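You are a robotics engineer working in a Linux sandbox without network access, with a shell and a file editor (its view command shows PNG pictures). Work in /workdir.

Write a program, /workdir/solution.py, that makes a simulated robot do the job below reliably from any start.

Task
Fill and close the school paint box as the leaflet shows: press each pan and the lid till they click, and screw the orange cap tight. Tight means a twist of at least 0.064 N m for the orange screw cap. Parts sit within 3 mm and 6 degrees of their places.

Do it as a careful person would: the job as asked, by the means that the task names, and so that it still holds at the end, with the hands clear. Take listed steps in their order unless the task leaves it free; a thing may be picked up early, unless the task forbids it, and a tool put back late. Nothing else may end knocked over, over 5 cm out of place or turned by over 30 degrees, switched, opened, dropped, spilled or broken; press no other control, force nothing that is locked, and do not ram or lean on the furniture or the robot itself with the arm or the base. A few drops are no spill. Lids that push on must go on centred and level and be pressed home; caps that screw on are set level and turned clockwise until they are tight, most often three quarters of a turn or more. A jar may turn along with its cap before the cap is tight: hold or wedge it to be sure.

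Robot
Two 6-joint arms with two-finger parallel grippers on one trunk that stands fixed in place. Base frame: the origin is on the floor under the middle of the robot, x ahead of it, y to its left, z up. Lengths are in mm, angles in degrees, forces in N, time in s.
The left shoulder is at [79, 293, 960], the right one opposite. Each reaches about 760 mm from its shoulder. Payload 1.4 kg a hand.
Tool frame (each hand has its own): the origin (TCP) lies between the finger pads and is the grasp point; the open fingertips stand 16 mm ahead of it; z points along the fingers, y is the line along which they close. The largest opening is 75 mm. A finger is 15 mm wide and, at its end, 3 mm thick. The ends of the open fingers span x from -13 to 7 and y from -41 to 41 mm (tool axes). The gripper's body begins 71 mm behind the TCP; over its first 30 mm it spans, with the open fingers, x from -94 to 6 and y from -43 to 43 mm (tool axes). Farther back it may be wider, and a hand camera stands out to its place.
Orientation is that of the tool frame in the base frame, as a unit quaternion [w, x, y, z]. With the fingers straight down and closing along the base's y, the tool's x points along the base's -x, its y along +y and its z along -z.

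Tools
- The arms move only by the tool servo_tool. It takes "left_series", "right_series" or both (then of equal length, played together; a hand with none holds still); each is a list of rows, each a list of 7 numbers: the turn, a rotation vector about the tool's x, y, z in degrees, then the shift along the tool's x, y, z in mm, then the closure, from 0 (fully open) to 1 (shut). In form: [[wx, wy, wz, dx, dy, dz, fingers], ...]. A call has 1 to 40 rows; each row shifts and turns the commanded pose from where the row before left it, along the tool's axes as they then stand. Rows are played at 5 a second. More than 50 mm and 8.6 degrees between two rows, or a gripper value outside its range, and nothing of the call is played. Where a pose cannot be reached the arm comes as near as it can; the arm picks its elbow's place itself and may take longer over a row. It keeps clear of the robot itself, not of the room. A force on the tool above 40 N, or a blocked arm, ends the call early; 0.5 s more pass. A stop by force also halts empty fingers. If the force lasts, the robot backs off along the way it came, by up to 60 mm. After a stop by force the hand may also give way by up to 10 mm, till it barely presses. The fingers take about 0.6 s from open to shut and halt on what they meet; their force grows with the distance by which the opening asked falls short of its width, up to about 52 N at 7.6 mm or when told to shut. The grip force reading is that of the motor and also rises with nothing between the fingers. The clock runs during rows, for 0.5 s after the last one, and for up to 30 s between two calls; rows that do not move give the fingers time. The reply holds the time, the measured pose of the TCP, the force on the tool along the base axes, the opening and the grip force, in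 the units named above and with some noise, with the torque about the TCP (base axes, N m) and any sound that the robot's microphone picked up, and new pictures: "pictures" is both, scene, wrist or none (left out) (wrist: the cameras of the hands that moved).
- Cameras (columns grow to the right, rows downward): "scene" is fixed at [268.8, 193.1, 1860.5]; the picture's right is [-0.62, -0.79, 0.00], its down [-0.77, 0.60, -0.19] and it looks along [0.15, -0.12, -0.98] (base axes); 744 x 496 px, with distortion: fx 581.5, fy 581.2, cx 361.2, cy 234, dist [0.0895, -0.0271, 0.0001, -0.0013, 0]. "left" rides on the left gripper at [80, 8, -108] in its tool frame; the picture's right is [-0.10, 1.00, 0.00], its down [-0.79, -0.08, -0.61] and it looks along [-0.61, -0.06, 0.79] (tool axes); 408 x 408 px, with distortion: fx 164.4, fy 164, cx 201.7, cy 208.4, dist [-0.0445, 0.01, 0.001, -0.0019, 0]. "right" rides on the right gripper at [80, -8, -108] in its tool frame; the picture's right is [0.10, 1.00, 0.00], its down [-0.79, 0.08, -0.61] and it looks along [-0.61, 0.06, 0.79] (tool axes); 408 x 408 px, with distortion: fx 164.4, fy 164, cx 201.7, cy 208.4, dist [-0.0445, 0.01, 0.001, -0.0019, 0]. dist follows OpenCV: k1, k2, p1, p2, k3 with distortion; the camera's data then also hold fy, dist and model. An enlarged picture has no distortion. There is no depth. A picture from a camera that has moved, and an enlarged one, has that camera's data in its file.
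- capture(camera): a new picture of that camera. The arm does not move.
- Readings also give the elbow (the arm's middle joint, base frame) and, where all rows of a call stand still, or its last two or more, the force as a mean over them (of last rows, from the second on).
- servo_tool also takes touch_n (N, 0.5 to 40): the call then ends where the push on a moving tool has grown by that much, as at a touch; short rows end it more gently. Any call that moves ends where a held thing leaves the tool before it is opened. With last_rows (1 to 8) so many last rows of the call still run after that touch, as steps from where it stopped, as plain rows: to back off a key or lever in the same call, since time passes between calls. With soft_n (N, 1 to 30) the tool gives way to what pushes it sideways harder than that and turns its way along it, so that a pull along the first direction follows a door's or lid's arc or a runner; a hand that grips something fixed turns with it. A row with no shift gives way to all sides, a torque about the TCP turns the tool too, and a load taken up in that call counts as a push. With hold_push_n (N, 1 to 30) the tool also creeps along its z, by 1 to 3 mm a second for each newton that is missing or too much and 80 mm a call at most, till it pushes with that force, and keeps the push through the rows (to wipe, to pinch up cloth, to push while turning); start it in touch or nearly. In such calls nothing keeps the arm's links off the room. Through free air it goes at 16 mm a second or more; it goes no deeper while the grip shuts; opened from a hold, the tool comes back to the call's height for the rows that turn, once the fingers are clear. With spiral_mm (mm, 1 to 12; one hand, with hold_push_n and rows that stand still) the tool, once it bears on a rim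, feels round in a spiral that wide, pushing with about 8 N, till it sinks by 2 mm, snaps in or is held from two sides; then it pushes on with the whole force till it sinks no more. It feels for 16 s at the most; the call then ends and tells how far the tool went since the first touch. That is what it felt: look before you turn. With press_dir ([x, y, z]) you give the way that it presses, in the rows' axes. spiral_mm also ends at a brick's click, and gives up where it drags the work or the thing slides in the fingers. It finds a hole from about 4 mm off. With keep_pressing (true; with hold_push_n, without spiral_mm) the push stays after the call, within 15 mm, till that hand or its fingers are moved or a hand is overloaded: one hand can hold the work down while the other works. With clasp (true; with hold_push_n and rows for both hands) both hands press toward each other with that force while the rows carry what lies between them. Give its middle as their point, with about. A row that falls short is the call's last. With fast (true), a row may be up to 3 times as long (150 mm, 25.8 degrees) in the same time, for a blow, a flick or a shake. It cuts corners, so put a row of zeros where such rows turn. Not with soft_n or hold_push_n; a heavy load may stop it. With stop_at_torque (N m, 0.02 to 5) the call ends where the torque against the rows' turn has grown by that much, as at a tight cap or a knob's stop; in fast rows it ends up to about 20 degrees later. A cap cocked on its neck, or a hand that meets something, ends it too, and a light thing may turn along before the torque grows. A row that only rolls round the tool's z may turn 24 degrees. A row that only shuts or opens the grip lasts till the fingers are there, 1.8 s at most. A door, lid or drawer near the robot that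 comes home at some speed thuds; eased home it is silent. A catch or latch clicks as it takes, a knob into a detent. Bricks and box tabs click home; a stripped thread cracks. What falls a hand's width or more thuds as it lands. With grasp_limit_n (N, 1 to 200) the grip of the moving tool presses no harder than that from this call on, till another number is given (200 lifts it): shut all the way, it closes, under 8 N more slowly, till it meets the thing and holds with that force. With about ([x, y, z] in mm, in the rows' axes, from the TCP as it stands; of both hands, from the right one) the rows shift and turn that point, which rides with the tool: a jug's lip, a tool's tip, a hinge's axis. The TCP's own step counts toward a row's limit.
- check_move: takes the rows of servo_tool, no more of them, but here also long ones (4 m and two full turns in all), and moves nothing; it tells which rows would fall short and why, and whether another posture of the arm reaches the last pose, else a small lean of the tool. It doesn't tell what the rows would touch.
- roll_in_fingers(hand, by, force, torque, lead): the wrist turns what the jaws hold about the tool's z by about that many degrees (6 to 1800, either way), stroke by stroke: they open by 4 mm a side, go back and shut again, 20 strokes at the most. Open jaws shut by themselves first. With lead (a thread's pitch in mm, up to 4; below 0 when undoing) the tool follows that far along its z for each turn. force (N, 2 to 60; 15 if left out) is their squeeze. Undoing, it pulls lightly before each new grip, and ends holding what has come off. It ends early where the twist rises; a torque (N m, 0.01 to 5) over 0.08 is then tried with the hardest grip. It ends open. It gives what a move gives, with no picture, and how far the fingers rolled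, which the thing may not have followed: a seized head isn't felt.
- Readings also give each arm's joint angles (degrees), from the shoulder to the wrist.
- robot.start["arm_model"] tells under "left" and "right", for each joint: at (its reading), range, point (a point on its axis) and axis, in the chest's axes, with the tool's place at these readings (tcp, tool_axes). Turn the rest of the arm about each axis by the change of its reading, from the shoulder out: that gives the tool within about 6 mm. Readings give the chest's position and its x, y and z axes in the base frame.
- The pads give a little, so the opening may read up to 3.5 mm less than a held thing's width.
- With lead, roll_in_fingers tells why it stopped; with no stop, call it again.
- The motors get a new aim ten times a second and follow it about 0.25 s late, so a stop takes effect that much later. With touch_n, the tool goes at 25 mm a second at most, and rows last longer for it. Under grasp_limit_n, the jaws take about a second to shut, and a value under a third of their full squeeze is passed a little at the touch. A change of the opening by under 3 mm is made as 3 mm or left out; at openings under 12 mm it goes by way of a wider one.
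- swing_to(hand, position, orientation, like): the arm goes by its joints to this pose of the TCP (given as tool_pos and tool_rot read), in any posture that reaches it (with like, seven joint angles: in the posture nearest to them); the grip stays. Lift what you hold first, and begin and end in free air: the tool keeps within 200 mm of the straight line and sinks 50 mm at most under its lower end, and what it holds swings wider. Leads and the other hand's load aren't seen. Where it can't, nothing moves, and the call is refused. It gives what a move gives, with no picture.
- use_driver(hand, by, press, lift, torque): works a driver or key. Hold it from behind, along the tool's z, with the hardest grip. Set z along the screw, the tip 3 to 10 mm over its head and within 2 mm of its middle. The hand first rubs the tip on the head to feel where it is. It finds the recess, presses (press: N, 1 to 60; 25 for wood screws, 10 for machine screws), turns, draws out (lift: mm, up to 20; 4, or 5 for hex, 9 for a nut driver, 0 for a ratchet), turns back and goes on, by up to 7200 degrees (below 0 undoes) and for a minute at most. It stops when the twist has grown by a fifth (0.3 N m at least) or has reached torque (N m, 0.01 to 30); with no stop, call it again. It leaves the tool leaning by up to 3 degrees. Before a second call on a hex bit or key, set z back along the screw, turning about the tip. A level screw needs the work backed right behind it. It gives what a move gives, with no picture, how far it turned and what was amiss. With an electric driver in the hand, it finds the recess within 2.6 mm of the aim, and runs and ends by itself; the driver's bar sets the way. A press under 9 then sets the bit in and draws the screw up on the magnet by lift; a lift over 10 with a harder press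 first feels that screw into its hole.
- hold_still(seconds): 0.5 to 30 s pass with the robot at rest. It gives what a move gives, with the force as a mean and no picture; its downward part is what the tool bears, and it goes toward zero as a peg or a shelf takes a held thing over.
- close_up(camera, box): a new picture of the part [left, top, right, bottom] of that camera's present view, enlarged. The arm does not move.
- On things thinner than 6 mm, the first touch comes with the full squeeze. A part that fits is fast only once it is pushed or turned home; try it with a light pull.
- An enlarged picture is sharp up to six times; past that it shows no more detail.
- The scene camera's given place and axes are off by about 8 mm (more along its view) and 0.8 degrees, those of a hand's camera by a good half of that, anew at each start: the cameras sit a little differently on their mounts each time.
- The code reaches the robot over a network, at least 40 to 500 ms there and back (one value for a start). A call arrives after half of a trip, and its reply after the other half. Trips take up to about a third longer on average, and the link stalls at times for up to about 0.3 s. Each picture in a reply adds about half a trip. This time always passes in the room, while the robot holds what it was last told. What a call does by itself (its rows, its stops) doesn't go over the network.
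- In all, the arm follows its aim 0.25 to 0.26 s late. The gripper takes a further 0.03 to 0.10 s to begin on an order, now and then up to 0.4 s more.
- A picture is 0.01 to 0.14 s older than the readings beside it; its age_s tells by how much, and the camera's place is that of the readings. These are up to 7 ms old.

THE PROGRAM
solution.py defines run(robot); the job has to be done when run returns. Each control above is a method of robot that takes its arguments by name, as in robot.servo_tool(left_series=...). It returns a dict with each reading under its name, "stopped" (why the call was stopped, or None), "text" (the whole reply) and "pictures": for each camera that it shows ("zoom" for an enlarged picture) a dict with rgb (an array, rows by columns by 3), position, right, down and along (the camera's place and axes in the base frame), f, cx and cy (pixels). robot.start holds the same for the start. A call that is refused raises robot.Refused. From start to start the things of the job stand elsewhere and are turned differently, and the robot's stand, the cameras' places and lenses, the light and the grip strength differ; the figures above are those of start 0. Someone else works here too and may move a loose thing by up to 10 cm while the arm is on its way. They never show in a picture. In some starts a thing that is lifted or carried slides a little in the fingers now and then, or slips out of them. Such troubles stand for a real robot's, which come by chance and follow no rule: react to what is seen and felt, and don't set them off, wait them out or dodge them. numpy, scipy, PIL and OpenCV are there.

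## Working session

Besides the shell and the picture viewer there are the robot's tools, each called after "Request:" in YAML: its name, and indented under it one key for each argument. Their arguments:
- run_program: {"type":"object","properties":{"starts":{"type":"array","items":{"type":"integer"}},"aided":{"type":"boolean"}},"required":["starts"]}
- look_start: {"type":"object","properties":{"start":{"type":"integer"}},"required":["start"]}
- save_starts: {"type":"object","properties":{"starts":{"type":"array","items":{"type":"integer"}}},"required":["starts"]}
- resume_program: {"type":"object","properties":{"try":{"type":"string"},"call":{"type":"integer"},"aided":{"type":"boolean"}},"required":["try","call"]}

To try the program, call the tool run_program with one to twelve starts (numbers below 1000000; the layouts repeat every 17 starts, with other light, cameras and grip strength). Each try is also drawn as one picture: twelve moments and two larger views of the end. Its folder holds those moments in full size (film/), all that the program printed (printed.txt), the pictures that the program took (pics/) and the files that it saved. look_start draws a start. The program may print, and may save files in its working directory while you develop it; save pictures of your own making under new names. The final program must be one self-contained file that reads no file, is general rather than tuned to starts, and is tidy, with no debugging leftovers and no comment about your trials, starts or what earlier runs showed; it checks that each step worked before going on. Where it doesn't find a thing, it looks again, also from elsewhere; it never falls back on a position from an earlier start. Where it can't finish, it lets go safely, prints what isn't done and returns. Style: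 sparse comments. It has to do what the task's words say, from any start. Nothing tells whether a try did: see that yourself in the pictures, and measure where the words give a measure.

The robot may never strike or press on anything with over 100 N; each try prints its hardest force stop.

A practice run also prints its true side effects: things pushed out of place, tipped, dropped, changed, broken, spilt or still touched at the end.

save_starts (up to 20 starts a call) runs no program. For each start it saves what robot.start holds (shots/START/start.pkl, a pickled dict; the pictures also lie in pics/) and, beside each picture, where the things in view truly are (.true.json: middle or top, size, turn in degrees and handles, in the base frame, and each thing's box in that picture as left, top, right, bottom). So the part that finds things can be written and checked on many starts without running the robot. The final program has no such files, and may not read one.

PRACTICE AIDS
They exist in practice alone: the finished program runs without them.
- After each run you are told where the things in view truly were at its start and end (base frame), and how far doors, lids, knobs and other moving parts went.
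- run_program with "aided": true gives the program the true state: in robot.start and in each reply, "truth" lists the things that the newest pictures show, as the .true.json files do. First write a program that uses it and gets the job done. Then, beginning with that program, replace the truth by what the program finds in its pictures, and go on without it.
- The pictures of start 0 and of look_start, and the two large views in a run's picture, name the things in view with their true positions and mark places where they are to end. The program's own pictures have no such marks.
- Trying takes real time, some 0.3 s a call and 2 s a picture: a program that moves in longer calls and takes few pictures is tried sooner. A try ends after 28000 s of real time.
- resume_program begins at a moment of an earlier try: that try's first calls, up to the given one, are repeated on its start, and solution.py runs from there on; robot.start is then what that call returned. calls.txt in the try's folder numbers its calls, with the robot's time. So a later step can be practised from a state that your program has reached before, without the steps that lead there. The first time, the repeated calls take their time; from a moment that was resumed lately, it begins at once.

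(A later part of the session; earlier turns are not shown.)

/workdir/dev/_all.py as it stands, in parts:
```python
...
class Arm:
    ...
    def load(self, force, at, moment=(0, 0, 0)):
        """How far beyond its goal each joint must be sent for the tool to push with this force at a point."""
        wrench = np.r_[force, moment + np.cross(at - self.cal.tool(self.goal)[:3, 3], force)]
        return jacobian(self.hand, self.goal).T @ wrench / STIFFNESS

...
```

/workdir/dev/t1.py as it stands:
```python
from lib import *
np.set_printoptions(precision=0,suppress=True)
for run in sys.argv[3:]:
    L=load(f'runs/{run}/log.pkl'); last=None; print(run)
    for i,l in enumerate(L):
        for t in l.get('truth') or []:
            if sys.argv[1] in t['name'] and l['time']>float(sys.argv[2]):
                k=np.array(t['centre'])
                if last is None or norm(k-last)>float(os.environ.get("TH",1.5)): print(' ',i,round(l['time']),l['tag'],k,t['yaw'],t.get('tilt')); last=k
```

```bash
cd /workdir; ls shots | tr '\n' ' '; ls shots/4 shots/4/pics; python - <<'EOF'
import json,glob
for k in range(17):
    T={}
    for f in glob.glob(f'/workdir/shots/{k}/**/*.true.json',recursive=True):
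        d=json.load(open(f))
        for t in (d if isinstance(d,list) else d.get('things',d.get('truth',[]))): T[t['name']]=t
    print(k,[(n.split()[-1],t.get('tilt'),t['centre'][2]) for n,t in T.items() if 'pan' not in n and 'brush' not in n],'pans',sorted(t.get('tilt') for n,t in T.items() if 'pan' in n and t.get('tilt',0)>5))
EOF
awk '/===== dabber/,/===== lid/' runs/036_start170/trace.txt | grep -v 'box [lr] \|slid' | cut -c1-150; python dev/t1.py dabber 0 036_start170
```

```text
0 1 10 11 12 13 14 15 16 2 3 4 5 6 7 8 9 shots/4:
pics
start.pkl

shots/4/pics:
000_left.json
000_left.png
000_left.true.json
000_right.json
000_right.png
000_right.true.json
000_scene.json
000_scene.png
000_scene.true.json
0 [('dabber', 90, 753.0), ('eraser', 0, 759.0), ('well', 0, 764.0)] pans [90]
1 [('dabber', 32, 755.0), ('eraser', 0, 759.0), ('well', 0, 764.0)] pans [90]
2 [('dabber', 0, 761.0), ('eraser', 0, 759.0), ('well', 0, 764.0)] pans [30, 37]
3 [('dabber', 29, 754.0), ('eraser', 19, 754.0), ('well', 0, 764.0)] pans []
4 [('dabber', 90, 753.0), ('eraser', 0, 759.0), ('well', 180, 752.0)] pans [52]
5 [('dabber', 0, 761.0), ('eraser', 0, 759.0), ('well', 23, 758.0)] pans []
6 [('dabber', 26, 758.0), ('eraser', 0, 759.0), ('well', 0, 764.0)] pans []
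7 [('dabber', 0, 761.0), ('eraser', 0, 759.0), ('well', 25, 758.0)] pans [90]
8 [('dabber', 27, 758.0), ('eraser', 0, 759.0), ('well', 0, 764.0)] pans []
9 [('dabber', 0, 761.0), ('eraser', 0, 759.0), ('well', 0, 764.0)] pans []
10 [('dabber', 31, 758.0), ('eraser', 32, 758.0), ('well', 0, 764.0)] pans []
11 [('dabber', 28, 758.0), ('eraser', 0, 759.0), ('well', 0, 764.0)] pans [34, 90, 180]
12 [('dabber', 22, 755.0), ('eraser', 0, 759.0), ('well', 137, 757.0)] pans []
13 [('dabber', 0, 761.0), ('eraser', 0, 759.0), ('well', 0, 764.0)] pans [36]
14 [('dabber', 39, 758.0), ('eraser', 0, 759.0), ('well', 180, 752.0)] pans [27, 90, 90]
15 [('dabber', 0, 761.0), ('eraser', 0, 759.0), ('well', 0, 764.0)] pans [34]
16 [('dabber', 20, 756.0), ('eraser', 18, 754.0), ('well', 0, 764.0)] pans [38]
[1924|443] ===== dabber cpu 83 [210, 200]
[1924|443] plan left at [-76.6 440.5   2.1] w 36.0 tilt 31 cost 9.4 g [-0.   7.4 -4.3] askew 0 margin 36
[1930|444]    track find<take 0.86 62 [-2.   1.5 -0.5  0.2  0.2 -0. ] open 50.7
[1935|445]    track find<take 0.84 62 [ 0.6 -0.7 -0.2 -0.   0.2 -0.1] open 50.7
[1937|446]    track find<take 0.74 61 [ 0.   0.8 -0.5 -1.  -0.1 -0.4] open 50.7
[1941|447]    hold take 0.78 35 1 [-0.5  0.  -0.2  0.   0.5 -0. ] open 29.1
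[1941|447]  taken 29.1 paint []
[1941|447]  bring put_down [-126.   100.    37.3] tilt 36 up [-0.   0.4 -0.9]
[1946|448]    hold bring 0.79 35 2 [ 0.1  0.  -0.   0.  -0.1 -0. ] open 29.1
[1949|448]   let_go 52.0 [-2.5  0.2  1.4] [ 6.  4. -2.] at [-127.   104.4   19.1] yaw 90 w 29.1
[1955|448]  look_again dabber [-127.   101.6   13.3]
[1960|450]   identify [-127.   101.6    6. ] ('dabber', 0.92, array([-126.9,  112.4,    9.5]), 179)
[1960|450] plan left at [-126.9  112.4    9.5] w 36.0 tilt 29 cost 3.8 g [ -0.   -5.8 -17.1] askew 0 margin 32
[1966|451]    track find<take 0.87 62 [ 0.  -1.  -0.5 -0.  -0.2 -0.2] open 50.0
[1971|452]    track find<take 0.85 62 [-0.8 -1.9 -0.  -0.6 -0.1 -0.2] open 50.0
[1976|453]    track find<take 0.81 62 [ 0.2  0.4  0.  -0.3 -0.  -0. ] open 50.0
[1981|454]    track find<take 0.83 62 [ 0.5  1.   0.   0.  -0.   0.2] open 50.0
[1985|455]    hold take 0.77 43 1 [-1.3  0.1 -0.5 -0.2  1.8  0.4] open 29.4
[1985|455]  taken 29.4 paint []
[1985|455]  bring insert [ -9. -88.  42.] tilt 32 up [ 0.  0. -1.]
[1990|456]    hold bring 0.54 44 2 [-0.1  0.   0.1 -0.1 -0.1  0.1] open 29.4
[1995|458]    hold offset 0.76 44 3 [-0.  -0.   0.1 -0.1  0.   0.1] open 29.4
[1995|459]   offset line_up [ 0.4  0.4  0.8  0.  -0.   0.1] F [-1.   0.7  0.3]
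[1999|460]    hold offset 0.63 30 4 [-0.  -0.   0.  -0.   0.1  0. ] open 29.4
[1999|461]   offset feel_in [-1.2  1.6 -0.7  0.2  0.2  0.1] F [-5.3  3.3  2.5]
[1999|461]   let_go 46.0 [-5.3  3.3  2.5] [0. 3. 0.] at [-13.1 -88.7  29.6] yaw 0 w 29.4
[2006|463]    seat dabber 1 0.97 36 [ 0.   0.8  0.5 -0.2 -0.   0.1]
[2006|463]  inserted dabber True [0. 0. 0. 0. 0. 0.]
[2016|465]    seat cap 1 0.98 50 [ 0.1  0.2 -0.2 -0.6  0.6 -0. ]
[2027|467]    seat brush 1 0.92 74 [-0.3  0.   0.1 -0.1  0.  -0. ]
[2038|469]    seat eraser 1 0.96 26 [-0.5  1.   0.8  0.1  0.  -0.1]
[2040|471]    seat dabber 1 0.97 28 [-0.7  1.   0.6 -0.   0.   0.1]
[2040|471] ===== lid cpu 90 [212, 203]
036_start170
  0 4 find_fingers<start_up [498. 531. 753.] 6.0 90
  447 1941 check_hold<take [494. 530. 776.] 5.0 90
  448 1946 check_hold<bring [450. 194. 788.] 0.0 157
  449 1956 views_of<inspect [449. 202. 761.] 0.0 180
  455 1985 check_hold<take [448. 201. 788.] -1.0 179
  456 1990 check_hold<bring [567.   6. 792.] 90.0 179
  458 1995 check_hold<offset [566.   3. 772.] 90.0 179
  460 1999 check_hold<offset [568.   1. 765.] 90.0 180
  462 2006 sight_box<seat_seen [567.   4. 765.] 90.0 180
```

```bash
cd /workdir; for s in 173 179; do awk '/===== dabber/,/===== lid/' runs/036_start$s/trace.txt | grep -v 'box [lr] \|slid' | cut -c1-150; python dev/t1.py dabber 1500 036_start$s; done
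```

```text
[1703|392] ===== dabber cpu 76 [199, 194]
[1703|392] plan left at [-174.1  302.1    2.2] w 36.0 tilt 13 cost 6.2 g [ 0.  -3.  16.7] askew 0 margin 41
[1712|393]    track find<take 0.98 50 [-0.1  0.9  0.3 -0.2  0.1 -0.3] open 50.9
[1717|394]    track find<take 0.97 50 [ 0.1  0.6  0.6 -0.3  0.1  0. ] open 50.9
[1720|395]    track find<take 0.95 50 [-0.6 -0.2  0.2 -0.1  0.  -0.1] open 50.9
[1725|396]    hold take 0.91 34 1 [-0.8 -0.1 -0.1 -0.2 -1.1  0.1] open 28.9
[1725|396]  taken 28.9 paint []
[1725|396]  bring put_down [-126.    4.   33.] tilt 16 up [0. 0. 1.]
[1733|397]    hold bring 0.93 34 2 [-0.1 -0.   0.2 -0.1 -0.   0. ] open 28.9
[1739|397]   let_go 52.0 [-0.5  1.4  2. ] [ 0.  5. -3.] at [-125.5   -0.4   24.8] yaw -135 w 28.9
[1745|397] plan right at [-123.8    1.1    9. ] w 26.0 tilt 8 cost 1.8 g [ 1.5  0.  17. ] askew 0 margin 23
[1758|398]    track find<take 0.99 50 [ 1.6  0.   0.7  1.  -0.5 -0.5] open 41.8
[1762|399]    track find<take 0.96 50 [ 0.6 -0.6  0.4  0.6 -0.3 -0.2] open 41.8
[1764|400]    track find<take 0.88 58 [ 0.2  0.   0.5  0.5 -0.2 -0. ] open 41.8
[1769|401]    hold take 0.82 35 1 [-0.3  0.1 -0.1 -0.1 -0.2  0.1] open 21.3
[1769|401]  taken 21.3 paint []
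[1769|401]  bring put_down [-126. -194.   33.] tilt 8 up [0. 0. 1.]
[1776|402]    hold bring 0.82 35 2 [-0.  -0.   0.  -0.1 -0.  -0. ] open 21.3
[1781|402]   let_go 42.0 [ 0.  -0.1  1.9] [-11.   7.   3.] at [-125.  -194.    21.4] yaw -75 w 21.3
[1787|402] plan right at [-125.  -193.2    9. ] w 26.0 tilt 7 cost 1.8 g [ 1.5  0.  17. ] askew 0 margin 33
[1789|403]    track find<take 0.99 50 [-0.1  1.6  0.  -0.1  0.6  0.3] open 38.4
[1792|404]    track find<take 0.99 50 [-0.4 -0.  -0.1 -0.   0.4 -0. ] open 38.4
[1795|405]    track find<take 0.9 58 [ 0.1 -0.5  0.   0.   0.1 -0.1] open 38.4
[1799|406]    hold take 0.86 35 1 [ 0.8  0.2  0.2 -0.1  0.3  0.2] open 21.3
[1799|406]  taken 21.3 paint []
[1799|406]  bring insert [ -9. -88.  42.] tilt 7 up [0. 0. 1.]
[1802|407]    hold bring 0.89 35 2 [ 0.   0.  -0.1 -0.   0.   0. ] open 21.3
[1808|409]    hold offset 0.94 35 3 [ 0. -0. -0. -0. -0.  0.] open 21.3
[1808|410]   offset line_up [ 0.5 -1.  -0.2  0.1 -0.  -0. ] F [-0.6  0.2  1.3]
[1812|411]    hold offset 0.89 35 4 [ 0.  -0.  -0.1  0.   0.1  0. ] open 21.3
[1812|412]   offset line_up [ 1.4 -0.7  2.   0.  -0.2 -0.1] F [-0.8 -0.5  0.5]
[1816|413]    hold offset 0.92 35 4 [ 0. -0. -0.  0. -0.  0.] open 21.3
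[1816|414]   offset line_up [ 0.6 -0.6  0.5 -0.  -0.1 -0.1] F [ 1.4 -0.4  0.3]
[1819|415]    hold offset 0.83 27 4 [-0.  -0.   0.   0.1  0.6  0. ] open 21.3
[1819|416]   offset feel_in [-0.3  0.1 -1.9 -0.8  0.3 -0.1] F [-3.3 -0.6  2.1]
[1819|416]   let_go 36.0 [-3.3 -0.6  2.1] [-4.  2. -3.] at [ -9.3 -90.1  30.5] yaw -89 w 21.3
[1826|418]    seat dabber 1 0.95 28 [ 0.4 -0.5  1.2  0.1  0.3 -0.5]
[1826|418]  inserted dabber True [0. 0. 0. 0. 0. 0.]
[1829|420]    seat cap 1 0.99 50 [-0.3 -0.1 -0.6 -0.  -0.1  0. ]
[1838|422]    seat brush 1 0.9 94 [ 0.7 -0.   0.1 -0.1 -0.  -0. ]
[1850|424]    seat eraser 1 0.96 34 [ 0.5 -0.6  0.3  0.   0.  -0.3]
[1852|426]    seat dabber 1 0.86 29 [ 0.7 -0.2  0.6  0.2  0.2 -0.4]
[1852|426] ===== lid cpu 82 [206, 194]
036_start173
  350 1520 sight_box<seat_seen [401. 292. 754.] 102.0 28
  396 1725 check_hold<take [399. 293. 781.] 101.0 30
  397 1733 check_hold<bring [452.  -6. 789.] -46.0 2
  398 1758 find<take [454.  -8. 761.] -45.0 0
  401 1769 check_hold<take [452. -11. 786.] -46.0 0
  402 1776 check_hold<bring [ 449. -202.  784.] 106.0 1
  403 1789 find<take [ 451. -203.  761.] 105.0 0
  406 1799 check_hold<take [ 450. -202.  787.] 105.0 2
  407 1802 check_hold<bring [566. -98. 795.] 90.0 2
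  409 1808 check_hold<offset [567. -97. 774.] 90.0 2
  411 1812 check_hold<offset [566. -97. 772.] 90.0 2
  415 1819 check_hold<offset [568. -98. 768.] 91.0 8
[1538|362] ===== dabber cpu 72 [197, 194]
[1538|362] plan left at [-142.   400.1    9.1] w 36.0 tilt 7 cost 5.2 g [ 0.   1.5 15.5] askew 0 margin 45
[1544|363]    track find<take 0.89 62 [ 0.3  0.1  0.1 -0.1  0.2 -0. ] open 49.6
[1549|364]    track find<take 0.92 62 [-0.1 -0.6  0.3  0.1  0.2 -0.2] open 49.6
[1555|365]    track find<take 0.9 62 [-0.2  0.9  0.4 -0.   0.   0. ] open 49.6
[1558|366]    track find<take 0.91 62 [-0.5  0.4  0.2  0.1  0.1  0.1] open 49.6
[1562|367]    hold take 0.11 46 1 [-0.1  0.1 -0.   0.  -0.   0.1] open 29.6
[1562|367]  taken 29.6 paint []
[1562|367]  bring put_down [-108.   10.   33.] tilt 7 up [0. 0. 1.]
[1567|368]    hold bring 0.12 46 2 [-0.1 -0.  -0.  -0.   0.1 -0. ] open 29.6
[1572|368]   let_go 52.0 [-0.7 -0.6  2.6] [ 2. -2. -1.] at [-109.1    9.4   24.7] yaw 15 w 29.6
[1579|368] plan right at [-107.9    9.9    9. ] w 26.0 tilt 0 cost 1.4 g [  0.   -0.  -16.5] askew 0 margin 21
[1589|369]    track find<take 0.91 58 [ 1.2 -0.5  0.6 -0.  -0.1 -0.6] open 39.7
[1594|370]    track find<take 0.91 58 [ 0.1  0.1  0.5 -0.1 -0.2  0. ] open 39.7
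[1599|371]    track find<take 0.91 58 [-0.7  0.7  0.4  0.  -0.   0.2] open 39.7
[1604|372]    track find<take 0.9 58 [-0.5  0.3  0.8 -0.1 -0.1  0.1] open 39.7
[1609|373]    hold take 0.77 42 1 [ 1.  -0.1  2.7  0.  -6.4  0.1] open 20.3
[1609|373]  taken 20.3 paint []
[1609|373]  bring insert [ -9. -88.  42.] tilt 7 up [ 0.  0. -1.]
[1616|374]    hold bring 0.78 42 2 [ 0.1 -0.  -0.   0.  -0.2 -0. ] open 20.3
[1622|376]    hold offset 0.68 42 3 [ 0.  -0.  -0.   0.  -0.4  0. ] open 20.3
[1622|377]   offset line_up [-0.4 -0.1 -1.1  0.7 -0.1  0.2] F [-1.4  0.1  0.4]
[1625|378]    hold offset 0.85 32 4 [-0.2 -0.   0.2  0.   0.2  0. ] open 20.3
[1625|379]   offset feel_in [ 0.4  0.7 -0.2  0.5 -0.1  0.3] F [-2.9 -1.7  1.7]
[1625|379]   let_go 36.0 [-2.9 -1.7  1.7] [-1. -3. -3.] at [ -8.9 -92.2  33.6] yaw -90 w 20.3
[1632|381]    seat dabber 1 0.89 40 [-0.8 -0.5  1.8  0.  -0.3  0. ]
[1632|381]  inserted dabber True [0. 0. 0. 0. 0. 0.]
[1635|383]    seat cap 1 0.91 40 [ 0.1  0.  -0.9  0.3  0.   0. ]
[1645|385]    seat brush 1 0.98 94 [ 0.2  0.   0.2 -0.3 -0.   0.5]
[1656|387]    seat eraser 1 0.96 34 [-0.5 -0.2  0.4  0.   0.2  0.2]
[1658|389]    seat dabber 1 0.82 30 [-0.4 -0.6  0.2  0.2 -0.1 -0.6]
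[1658|389] ===== lid cpu 77 [200, 195]
036_start179
  347 1502 check_hold<offset [384. 391. 761.] -119.0 0
  367 1562 check_hold<take [384. 389. 788.] -120.0 3
  368 1567 check_hold<bring [418.   0. 786.] -76.0 3
  369 1589 find<take [419.   0. 761.] -75.0 0
  373 1609 check_hold<take [420.  -2. 788.] -74.0 1
  374 1616 check_hold<bring [516. -96. 799.] 91.0 7
  376 1622 check_hold<offset [517. -97. 777.] 91.0 8
  378 1625 check_hold<offset [517. -98. 768.] 91.0 8
  380 1632 sight_box<seat_seen [516. -99. 767.] 90.0 8
```

```bash
cd /workdir; wc -l src/*.py; cat src/70_job.py
```

```text
    29 src/00_head.py
   137 src/10_geom.py
   101 src/15_calib.py
   170 src/20_view.py
    40 src/25_hand.py
    61 src/30_box.py
    58 src/35_terrain.py
   217 src/40_shapes.py
   144 src/45_search.py
   153 src/46_spot.py
   271 src/50_arm.py
   100 src/55_grasp.py
    16 src/57_steps.py
   108 src/58_plan.py
   284 src/60_bench.py
   421 src/70_job.py
  2310 total


# ---------------------------------------------------------------- the job

HOVER = 3.0  # how far above the rim of its place a part is lined up
PUSHES = (7, 14, 20, 26)
THREAD = 3.0  # how far the cap sinks as it is screwed down
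CAP_TIPS, CAP_OPENING = 25.0, 50.0  # the fingertips' height and the opening between two strokes on the cap
CREEP = 2.5  # degrees a row: a faster stroke overshoots its stop, and the rebound lifts the well out
TAPS = [0.62 * np.sqrt(k) * rot(Z, 2.4 * k) @ X for k in (0, *range(18))]  # where it is aimed on each further try


def widest_opening(tool, width, terrain, gaps):
    """The widest of the openings, each a gap more than the width, at which the fingers meet nothing new."""
    room = [terrain.clearance(apply(tool, hand_points(width + extra))) for extra in (0, *gaps)]
    fitting = itertools.takewhile(lambda k: room[k + 1] > min(room[0] - 1, 0), range(len(gaps)))
    return min(width + gaps[max(fitting, default=0)], OPEN)


def lift_for(shape):
    """How far a part is lifted to be clear of what stands around it. A large one dips farther as the arm sags."""
    return max(29, 0.45 * norm(shape.half))


def behind_box(point):
    return point[0] > BOX_HALF[0] and abs(point[1]) < BOX_HALF[1] + 30


def is_in_place(place, step):
    shape, miss = step.shape, place[:3, 3] - step.goal[:3, 3]
    if shape in (CAP, BRUSH):
        angle = np.arccos(min(place[:3, 2] @ step.goal[:3, 2], 1))
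    else:
        angle = angle_between(place[:3, :3], step.goal[:3, :3], shape.turns)
    return norm(miss[:2]) < 3 and -5 < miss[2] < 2.5 and angle < min(6 * DEG, 3 / shape.half.max())


class Job:
    """Carries out the leaflet's steps. failed, pokes and heard concern the step in hand, views the part that is held."""

    def __init__(self, robot):
        self.bench, self.done = Bench(robot), {}
        self.failed, self.pokes, self.heard, self.views = [], 0, 0, []

    @property
    def clicked(self):
        return self.bench.arms[0].clicked_since(self.heard)

    def carry_out(self):
        self.bench.start_up()
        self.bench.survey()
        for step in STEPS[len(PAINTS):]:
            self.persist(self.bring_forward, step)
        for step in STEPS:
            if step.shape is LID:
                self.review()
            self.fit_in(step)

    def review(self):
        """Makes sure that all parts have stayed in their places."""
        for step in STEPS[:-1]:
            part = self.done[step.name]
            if step.shape is PAN and sum(self.bench.clicks) < len(PAINTS):
                with contextlib.suppress(Setback):
                    self.poke(part, step)
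            elif step.shape not in (PAN, WELL):
                arm = self.bench.nearest_arm(part.spot)
                self.bench.go_and_see(arm, part.spot, 230)
                if self.seat_seen(arm, part, part.pose).share < 0.8:
                    part.home = False
                    self.fit_in(step, self.done.pop(step.name))

    def fit_in(self, step, doubted=None):
        self.done[step.name] = self.persist(self.advance, step, doubted)

    def persist(self, attempt, step, doubted=None):
        """Repeats an attempt with the step's part until it is through, recovering from setbacks. Returns the part."""
        bench, part = self.bench, doubted
        self.failed, self.pokes, self.heard = [], 0, len(bench.clicks)
        for _ in range(20):
            try:
                if doubted:
                    self.recover(part, step)
                part, doubted = part if self.clicked and part else bench.held() or bench.part_for(step), None
                if attempt(part, step):
                    return part
            except Setback:
                doubted = part
        raise Failure(f"the {step.name} does not go in")

    def bring_forward(self, part, step):
        """Takes a part away from behind the box, where the pans would hide it."""
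        if part.holder or behind_box(part.spot):
            self.transfer(part, step, False)
        return not part.holder and not behind_box(part.spot)

    def advance(self, part, step):
        """One transfer, push or twist that gets the part nearer to being home."""
        if self.shows_bottom(part) and not part.holder:
            part.pose, part.paints = part.pose @ pose(rot(X, np.pi)), []
        if self.clicked and step.shape in CLICKING and not part.holder:
            part.pose, part.home = step.goal, True
        elif part.holder or self.pokes > 2 or not is_in_place(part.pose, step):
            self.pokes = 0
            self.transfer(part, step, part.shape is not PAN or bool(part.paints))
        elif step.shape in CLICKING:
            self.pokes += 1
            self.poke(part, step)
        elif step.shape is CAP:
            self.tighten(part, step)
        else:
            part.pose, part.home = step.goal, True
        return part.home

    def shows_bottom(self, part):
        """A pan that looks white is upside down if the white one is in already, or if it will not click."""
        return part.looks_white and not self.clicked and (bool(self.done) or self.pokes > 2)

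    def transfer(self, part, step, direct):
        """Takes a part to its goal, if it may go there direct, or to a spot on the board from which that is easier."""
        plan = self.plan_for(part, step)
        if not part.holder and not self.take(part, plan, step, direct):
            return
        cost, goal = plan.to_goal(part.holder, part.hold, part.width)
        direct = direct or bool(part.paints)
        direct &= part is self.bench.part_for(step) and not self.shows_bottom(part) and cost <= min(plan.to_spot(part)[0], 99)
        if not (direct and self.insert(part, plan, step, goal)):
            self.put_down(part, plan)

    def plan_for(self, part, step):
        for arm in self.bench.arms:
            arm.cal.unpin()
        return Plan(self.bench.arms, self.bench.terrain(part), part.shape, step.goal, self.bench.shunned)

    def recover(self, part, step):
        """Gets the hands into free air, and finds out where the part is."""
        seated = self.clicked and step.shape in CLICKING
        if part.holder and (seated or part.shortfall > 6):
            part.pose, part.holder = part.holder.tool @ part.hold, None
        for arm in self.bench.arms:
            if not arm.parked:
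                if part.holder is not arm and arm.asked == 0:
                    arm.let_go(min(max(arm.opening + 6, 20), OPEN))
                arm.slide(raised(arm.tool, lift_for(part.shape) + 6), pace=12, may_stop=True)
        if not part.holder and not seated:
            self.bench.look_again(part)

    def find(self, arm, part, place, first=False):
        """The pose in which the arm's camera sees a part that is expected about a place, at its last known height."""
        sight = unit(place[:3, 3] - arm.cal.camera(arm.q)[:3, 3])
        place = moved(place, sight * (part.spot[2] - place[2, 3]) * sight[2] / (sight[2] ** 2 + 0.15))
        spread, clarity = sigmas((4, 4, 2), (2, 2, 5)), part.shape.clarity
        model = unhidden(part.shape, self.bench.terrain(part))
        view = arm.look(apply(place, part.shape.corners), 12 if first else 6)
        fit = track(part.shape, view, place, spread, Z, model)
        if first and fit.share < 0.65 * clarity:
            view = arm.look(apply(place, part.shape.corners), 30)
            fit = max(fit, track(part.shape, view, place, 1.5 * spread, Z, model, 25), key=lambda each: each.share)
        stranger = Part(part.shape, fit.pose)
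        stranger.note_paint(view, fit.pose)
        if fit.share < 0.5 * clarity or (norm(gap(place, fit.pose)[:3]) > 10 and part.unlikeness(stranger) > 0.1):
            raise Setback("the part is not where it was")
        part.paints += stranger.paints
        return fit.pose

    def take(self, part, plan, step, direct):
        """Picks a part up. Returns False if, seen from close by, it lies so that another grasp is needed."""
        _, arm, expected, grasp, hold, part.width = plan.first_grasp(part.pose, direct, self.failed)
        self.failed.append((arm, expected @ grasp))
        opening = widest_opening(expected @ grasp, part.width, plan.roomy, (7, 10, 14))
        self.bench.use(arm).travel(backed(expected @ grasp, 32), self.bench.airspace(), opening=opening)
        if over_box(part.spot):
            self.bench.sight_box(arm, part.spot, 110)
        place = self.find(arm, part, expected, True)
        if norm(gap(expected, place)[3:]) > 12 * DEG or arm.room(place @ grasp)[1] < -4:
            part.pose = place
            return False
        for height in (12, 0, 0):
            if norm(gap(arm.tool, place @ grasp)[:3]) < 1.2:
                break
            arm.slide(backed(place @ grasp, height), pace=10 if height else 4)
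            arm.settle(1.0)
            place = self.find(arm, part, place)
        arm.grip(0, grasp_limit_n=step.grip)
        part.pose, part.holder, self.views = place, arm, []
        if abs(part.shortfall - 1.5) > 4.5:
            part.holder = None
            arm.let_go(opening)
            raise Setback("the fingers missed the part")
        part.hold = part.first_hold = part.taken_hold = moved(hold, gap(hold, inv(arm.tool) @ place) * (1, 0, 1, 0, 1, 0))
        lifted = raised(arm.cal.tool(arm.goal), lift_for(part.shape))
        too_near_leaflet = max(apply(place, LID.corners)[:, 0].max() - 95, 0) * (part.shape is LID)
        arm.slide(lifted, moved(lifted, -too_near_leaflet * X), pace=12)
        self.check_hold(part)
        self.failed.pop()
        return True

    def check_hold(self, part):
        """Measures how the part sits between the fingers, from the latest pictures since it last slid.

        Unless they clearly show otherwise, it is taken to be where it was gripped; it slides only as its weight pulls it.
        """
        arm, shape, model = part.holder, part.shape, unhidden(part.shape, self.bench.terrain(), True)
        if part.shortfall > 6:
            raise Setback("the part has slipped out")
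        view = arm.look(apply(arm.tool @ part.hold, shape.corners), 7)
        view.cam, view.frame = arm.cal.mount(), view.tool
        sight = unit(part.hold[:3, 3] - view.eye)
        across = np.r_[np.cross(Y, sight), 0, 0, 0]
        along = np.r_[sight * (1, 0, 1) * (2 if shape in (PAN, WELL, CAP) else 0.5), 0, 0, 0]
        spread = np.diag(sigmas(0.4, (0.7, 2.5, 0.7)) ** 2) + np.outer(across, across) + np.outer(along, along)
        steady = Fit(model, [view], part.hold, spread, (1.5, 1, 0.7))
        if steady.share < 0.8 * shape.clarity:
            up = np.r_[view.tool[2, :3] * (1, 0, 1), 0, 0, 0]
            loose = spread + 16 * np.outer(up, up) + np.diag(sigmas(0, (0, 8, 0)) ** 2)
            slid = track(shape, view, part.hold, loose, Y, model)
            clearer = slid.share > 0.6 * shape.clarity and slid.merit > steady.merit + 0.2 * steady.count
            if clearer and gap(part.taken_hold, slid.pose) @ up < 3:
                part.hold, part.first_hold, self.views = slid.pose, slid.pose, []
        self.views = self.views[-3:] + [view]
        part.hold = Fit(model, self.views, part.hold, spread, (1.5, 1, 0.7), part.first_hold).pose

    def bring(self, part, place):
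        carried = apply(part.hold, part.shape.rim)
        part.holder.travel(place @ inv(part.hold), self.bench.airspace(), carried, above=lift_for(part.shape) - 9)
        part.holder.settle(4.0, 2)
        self.check_hold(part)

    def release(self, part, terrain, gaps):
        """Lets go and rises in stages, opening wider as the room allows, so that nothing is lifted along."""
        arm, terrain = part.holder, terrain.widened(2)
        part.pose, part.holder = arm.tool @ part.hold, None
        arm.let_go(widest_opening(arm.tool, part.width, terrain, gaps), 1.5 if self.clicked else 0.7)
        for height in (5, 7, 20):
            wedged = arm.opening > arm.asked + 1.5
            wider = widest_opening(arm.tool, part.width, terrain, gaps)
            arm.rise(height, opening=max(wider, arm.opening + 4 if wedged else arm.asked))

    def put_down(self, part, plan):
        arm = part.holder
        arm.cal.unpin()
        place = plan.to_spot(part)[1]
        self.bring(part, raised(place, lift_for(part.shape) - 5))
        arm.slide(raised(place, 3) @ inv(part.hold), pace=6)
        arm.touch_down()
        if (arm.tool @ part.hold)[2, 3] > place[2, 3] + 6.5 and len(plan.spots):
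            self.bench.shunned.add(apply(place, part.shape.corners))
            raise Setback("something is in the way")
        self.release(part, plan.terrain, (7, 10, 16))
        part.pose = raised(part.pose, place[2, 3] - part.spot[2])
        if np.sort(abs(part.pose[2, :3]))[1] > 0.12:
            self.bench.look_again(part)

    def offset(self, part, place):
        """The step from where the held part is seen to be to the given pose."""
        self.check_hold(part)
        view = self.bench.sight_box(part.holder, place[:3, 3], max(75, norm(part.shape.half)), False)
        miss = gap(view.tool @ part.hold, place)
        if norm(miss[:3]) > 25:
            raise Setback("the part is far off its place")
        return miss

    def insert(self, part, plan, step, goal):
        """Sets the held part into its place, presses it if it has to click, and lets go. Returns whether it went in."""
        arm, aims, above = part.holder, iter(TAPS), raised(goal, lift_for(part.shape))
        self.bring(part, above)
        if not any(self.bench.sight_box(arm, goal[:3, 3], radius).sure for radius in (110, 170)):
            return False
        for _ in range(3):
            if not np.isfinite(plan.to_goal(arm, part.hold, part.width)[0]):
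                break
            arm.slide(above @ inv(part.hold))
            arm.settle(2.0)
            self.line_up(part, raised(goal, step.depth + HOVER))
            if self.feel_in(part, goal, step.depth, itertools.islice(aims, 6)):
                if part.shape in CLICKING and not self.clicked:
                    arm.press(goal[:3, 3], PUSHES)
                self.release(part, plan.terrain, (3.5, 5, 7, 10))
                part.pose = goal
                if part.shape not in CLICKING and self.seat_seen(arm, part, goal).share < 0.85:
                    raise Setback("the part may not be in its place")
                return True
            arm.slide(raised(arm.tool, lift_for(part.shape) - 10), pace=6)
            self.check_hold(part)
        return False

    def line_up(self, part, place):
        arm = part.holder
        arm.slide(raised(place, 10) @ inv(part.hold), raised(place, -2) @ inv(part.hold), pace=2.5)
        for _ in range(4):
            miss = self.offset(part, place)
            if abs(miss[:2]).max() < 0.6 and abs(miss[2]) < 2 and abs(miss[3:]).max() * norm(part.shape.half) < 0.8:
                break
            arm.nudge(0.8 * carry_over(place[:3, 3], arm.tool[:3, 3]) @ miss)
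            arm.dip(8)

    def feel_in(self, part, goal, depth, aims):
        """Sets the part down lightly, again and again and aiming anew each time, until it sinks past the rim."""
        arm, floor = part.holder, -0.55 * depth
        arm.dip(0, HOVER + depth + 3)
        for aim in (*aims, None):
            miss = self.offset(part, goal)
            if self.clicked or (miss[2] > floor and norm(miss[:2]) < 3):
                return True
            if aim is None or norm(miss[:2]) > 8:
                return False
            floor = min(floor, max(miss[2], -depth - 2) + 0.6 * depth)
            # The part rests on the rim, so its height shows how far off its distance from the camera is.
            sight = unit(goal[:3, 3] - arm.cal.camera(arm.q)[:3, 3])
            miss[:3] += aim - sight * np.clip(miss[2] + depth, -1.5, 1.5) * sight[2] / (sight[2] ** 2 + 0.4)
            arm.nudge(0.8 * carry_over(goal[:3, 3], arm.tool[:3, 3]) @ (miss * (1, 1, 0, 0, 0, 1)))
            arm.dip(depth + 10)

    def seat_seen(self, arm, part, place):
        """The fit of a part to a place in the box, as the arm's camera sees it from where it is."""
        self.bench.sight_box(arm, place[:3, 3], max(75, norm(part.shape.half)), False)
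        return seat_fit(part.shape, self.bench.terrain(part), [arm.look(apply(place, part.shape.corners), 8)], place)

    def poke(self, part, step):
        """Presses a part that lies in its place home, with the shut fingertips."""
        arms, terrain = self.bench.arms, self.bench.terrain().widened(3)
        top = np.r_[step.goal[:2, 3], terrain.at(part.spot)]
        turns = facing(YAWS[:, None], TILTS[TILTS >= 0]).reshape(-1, 3, 3)
        tools = pose(turns, top + 6 * Z - turns @ (3, 0, TIP))
        costs = np.array([strain(arm, tools, 0, terrain, (0, 0), 2) + slant(tools) + arm.parked for arm in arms])
        side, k = np.unravel_index(costs.argmin(), costs.shape)
        if not np.isfinite(costs[side, k]):
            return
        arm = self.bench.use(arms[side])
        arm.travel(raised(tools[k], 15), self.bench.airspace(), opening=0)
        self.bench.sight_box(arm, top, 110)
        arm.slide(tools[k], pace=4)
        arm.settle()
        arm.touch_down()
        arm.press(top, PUSHES)
        arm.slide(raised(arm.tool, 30), pace=10)
        arm.grip(OPEN)
        if not self.clicked:
            raise Setback("the part does not click")

    def stroke_for(self, cap, axis):
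        """The arm and the tool poses about the cap's axis, in clockwise order, that turn it best."""
        terrain, options = self.bench.terrain(cap).widened(1), []
        turns = facing(-np.arange(48)[:, None] * TURN_STEP, TILTS)
        tools = pose(turns, -turns @ NIP)
        tools[..., 2, 3] = CAP_TIPS - (turns[..., 2, :] @ finger_sections(0)[0, :3].reshape(-1, 3).T).min(-1)
        for arm in self.bench.arms:
            worst = costs = strain(arm, axis @ tools, 2 * CAP.half[0], terrain, (0, 12, 18), 4) + slant(tools) / 2
            for length in range(1, 19):
                worst = np.maximum(worst, np.roll(costs, -length, 0))
                first, tilt = np.unravel_index(worst.argmin(), worst.shape)
                options.append((worst.min() + 16 / length, arm, tools[first, tilt], length * TURN_STEP))
        cost, arm, start, sweep = min(options, key=lambda option: option[0])
        if not np.isfinite(cost):
            raise Failure("no hand can turn the cap")
        return arm, pose(rot(Z, -np.arange(0, sweep + 1, CREEP) * DEG)) @ start

    def tighten(self, cap, step):
        """Turns the cap stroke by stroke until it has sunk and twice in a row stops the turn at once."""
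        axis, halfway = pose(None, step.goal[:3, 3] * (1, 1, 0)), raised(step.goal, -THREAD / 2)
        arm, stroke = self.stroke_for(cap, axis)
        self.bench.use(arm).travel(raised(axis, 25) @ stroke[0], self.bench.airspace(), opening=CAP_OPENING)
        stops = 0
        for _ in range(30):
            fit = self.seat_seen(arm, cap, halfway)
            if fit.share < 0.6:
                raise Setback("the cap is not on its neck")
            cap.pose, axis = pose(None, fit.pose[:3, 3]), pose(None, fit.pose[:3, 3] * (1, 1, 0))
            if stops > 1 and cap.spot[2] < halfway[2, 3] + 0.3:
                arm.rise(20)
                cap.home = True
                return
            stopped, turned = self.turn_cap(arm, axis @ stroke, cap)
            stops = stops + 1 if stopped and turned * CREEP < 15 else 0
            arm.let_go(CAP_OPENING)
            arm.rise(14)
            arm.follow(arm.cal.joints(raised(axis, 14) @ stroke[:max(turned, 1):3][::-1])[0])
        raise Failure("the cap does not get tight")

    def turn_cap(self, arm, stroke, cap):
        """One stroke with a light push. Returns whether the twist stopped it, and after how many of its poses."""
        for height in (12, 0):
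            arm.slide(raised(stroke[0], height), pace=6)
            arm.settle(1.0)
        self.bench.sight_box(arm, cap.spot, 75, False)
        arm.slide(stroke[0], pace=6)
        arm.settle()
        if arm.grip(0, may_stop=True, grasp_limit_n=20) or abs(arm.opening + 1.2 - 2 * CAP.half[0]) > 2:
            return False, 0
        start, commands = arm.tool, []
        for arm.goal in arm.cal.joints(stroke)[0]:
            commands.append(arm.goal + arm.trim + arm.load(-3 * Z, cap.spot))
        arm.play(commands[:1] * 2)
        stop = arm.play(commands[1:] + commands[-1:] * 2, may_stop=True, stop_at_torque=0.16)
        return "torque" in (stop or ""), round(-gap(start, arm.tool)[5] / (CREEP * DEG))

    def left_to_do(self):
        return [step for step in STEPS if step.name not in self.done]

    def stand_clear(self):
        """Puts down whatever is still held, and takes the arms away."""
        troubles, part = (Failure, Setback, self.bench.robot.Refused), self.bench.held()
        if part:
            with contextlib.suppress(*troubles):
                self.put_down(part, self.plan_for(part, self.left_to_do()[0]))
        for arm in self.bench.arms:
            if arm.asked == 0:
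                with contextlib.suppress(*troubles):
                    arm.touch_down()
                    arm.let_go(min(arm.opening + 8, OPEN))
            with contextlib.suppress(*troubles):
                self.bench.park(arm)


def run(robot):
    job = Job(robot)
    try:
        job.carry_out()
    except Exception as reason:
        print(f"Stopped: {reason}. Not done:", ", ".join(step.name for step in job.left_to_do()))
    job.stand_clear()
```

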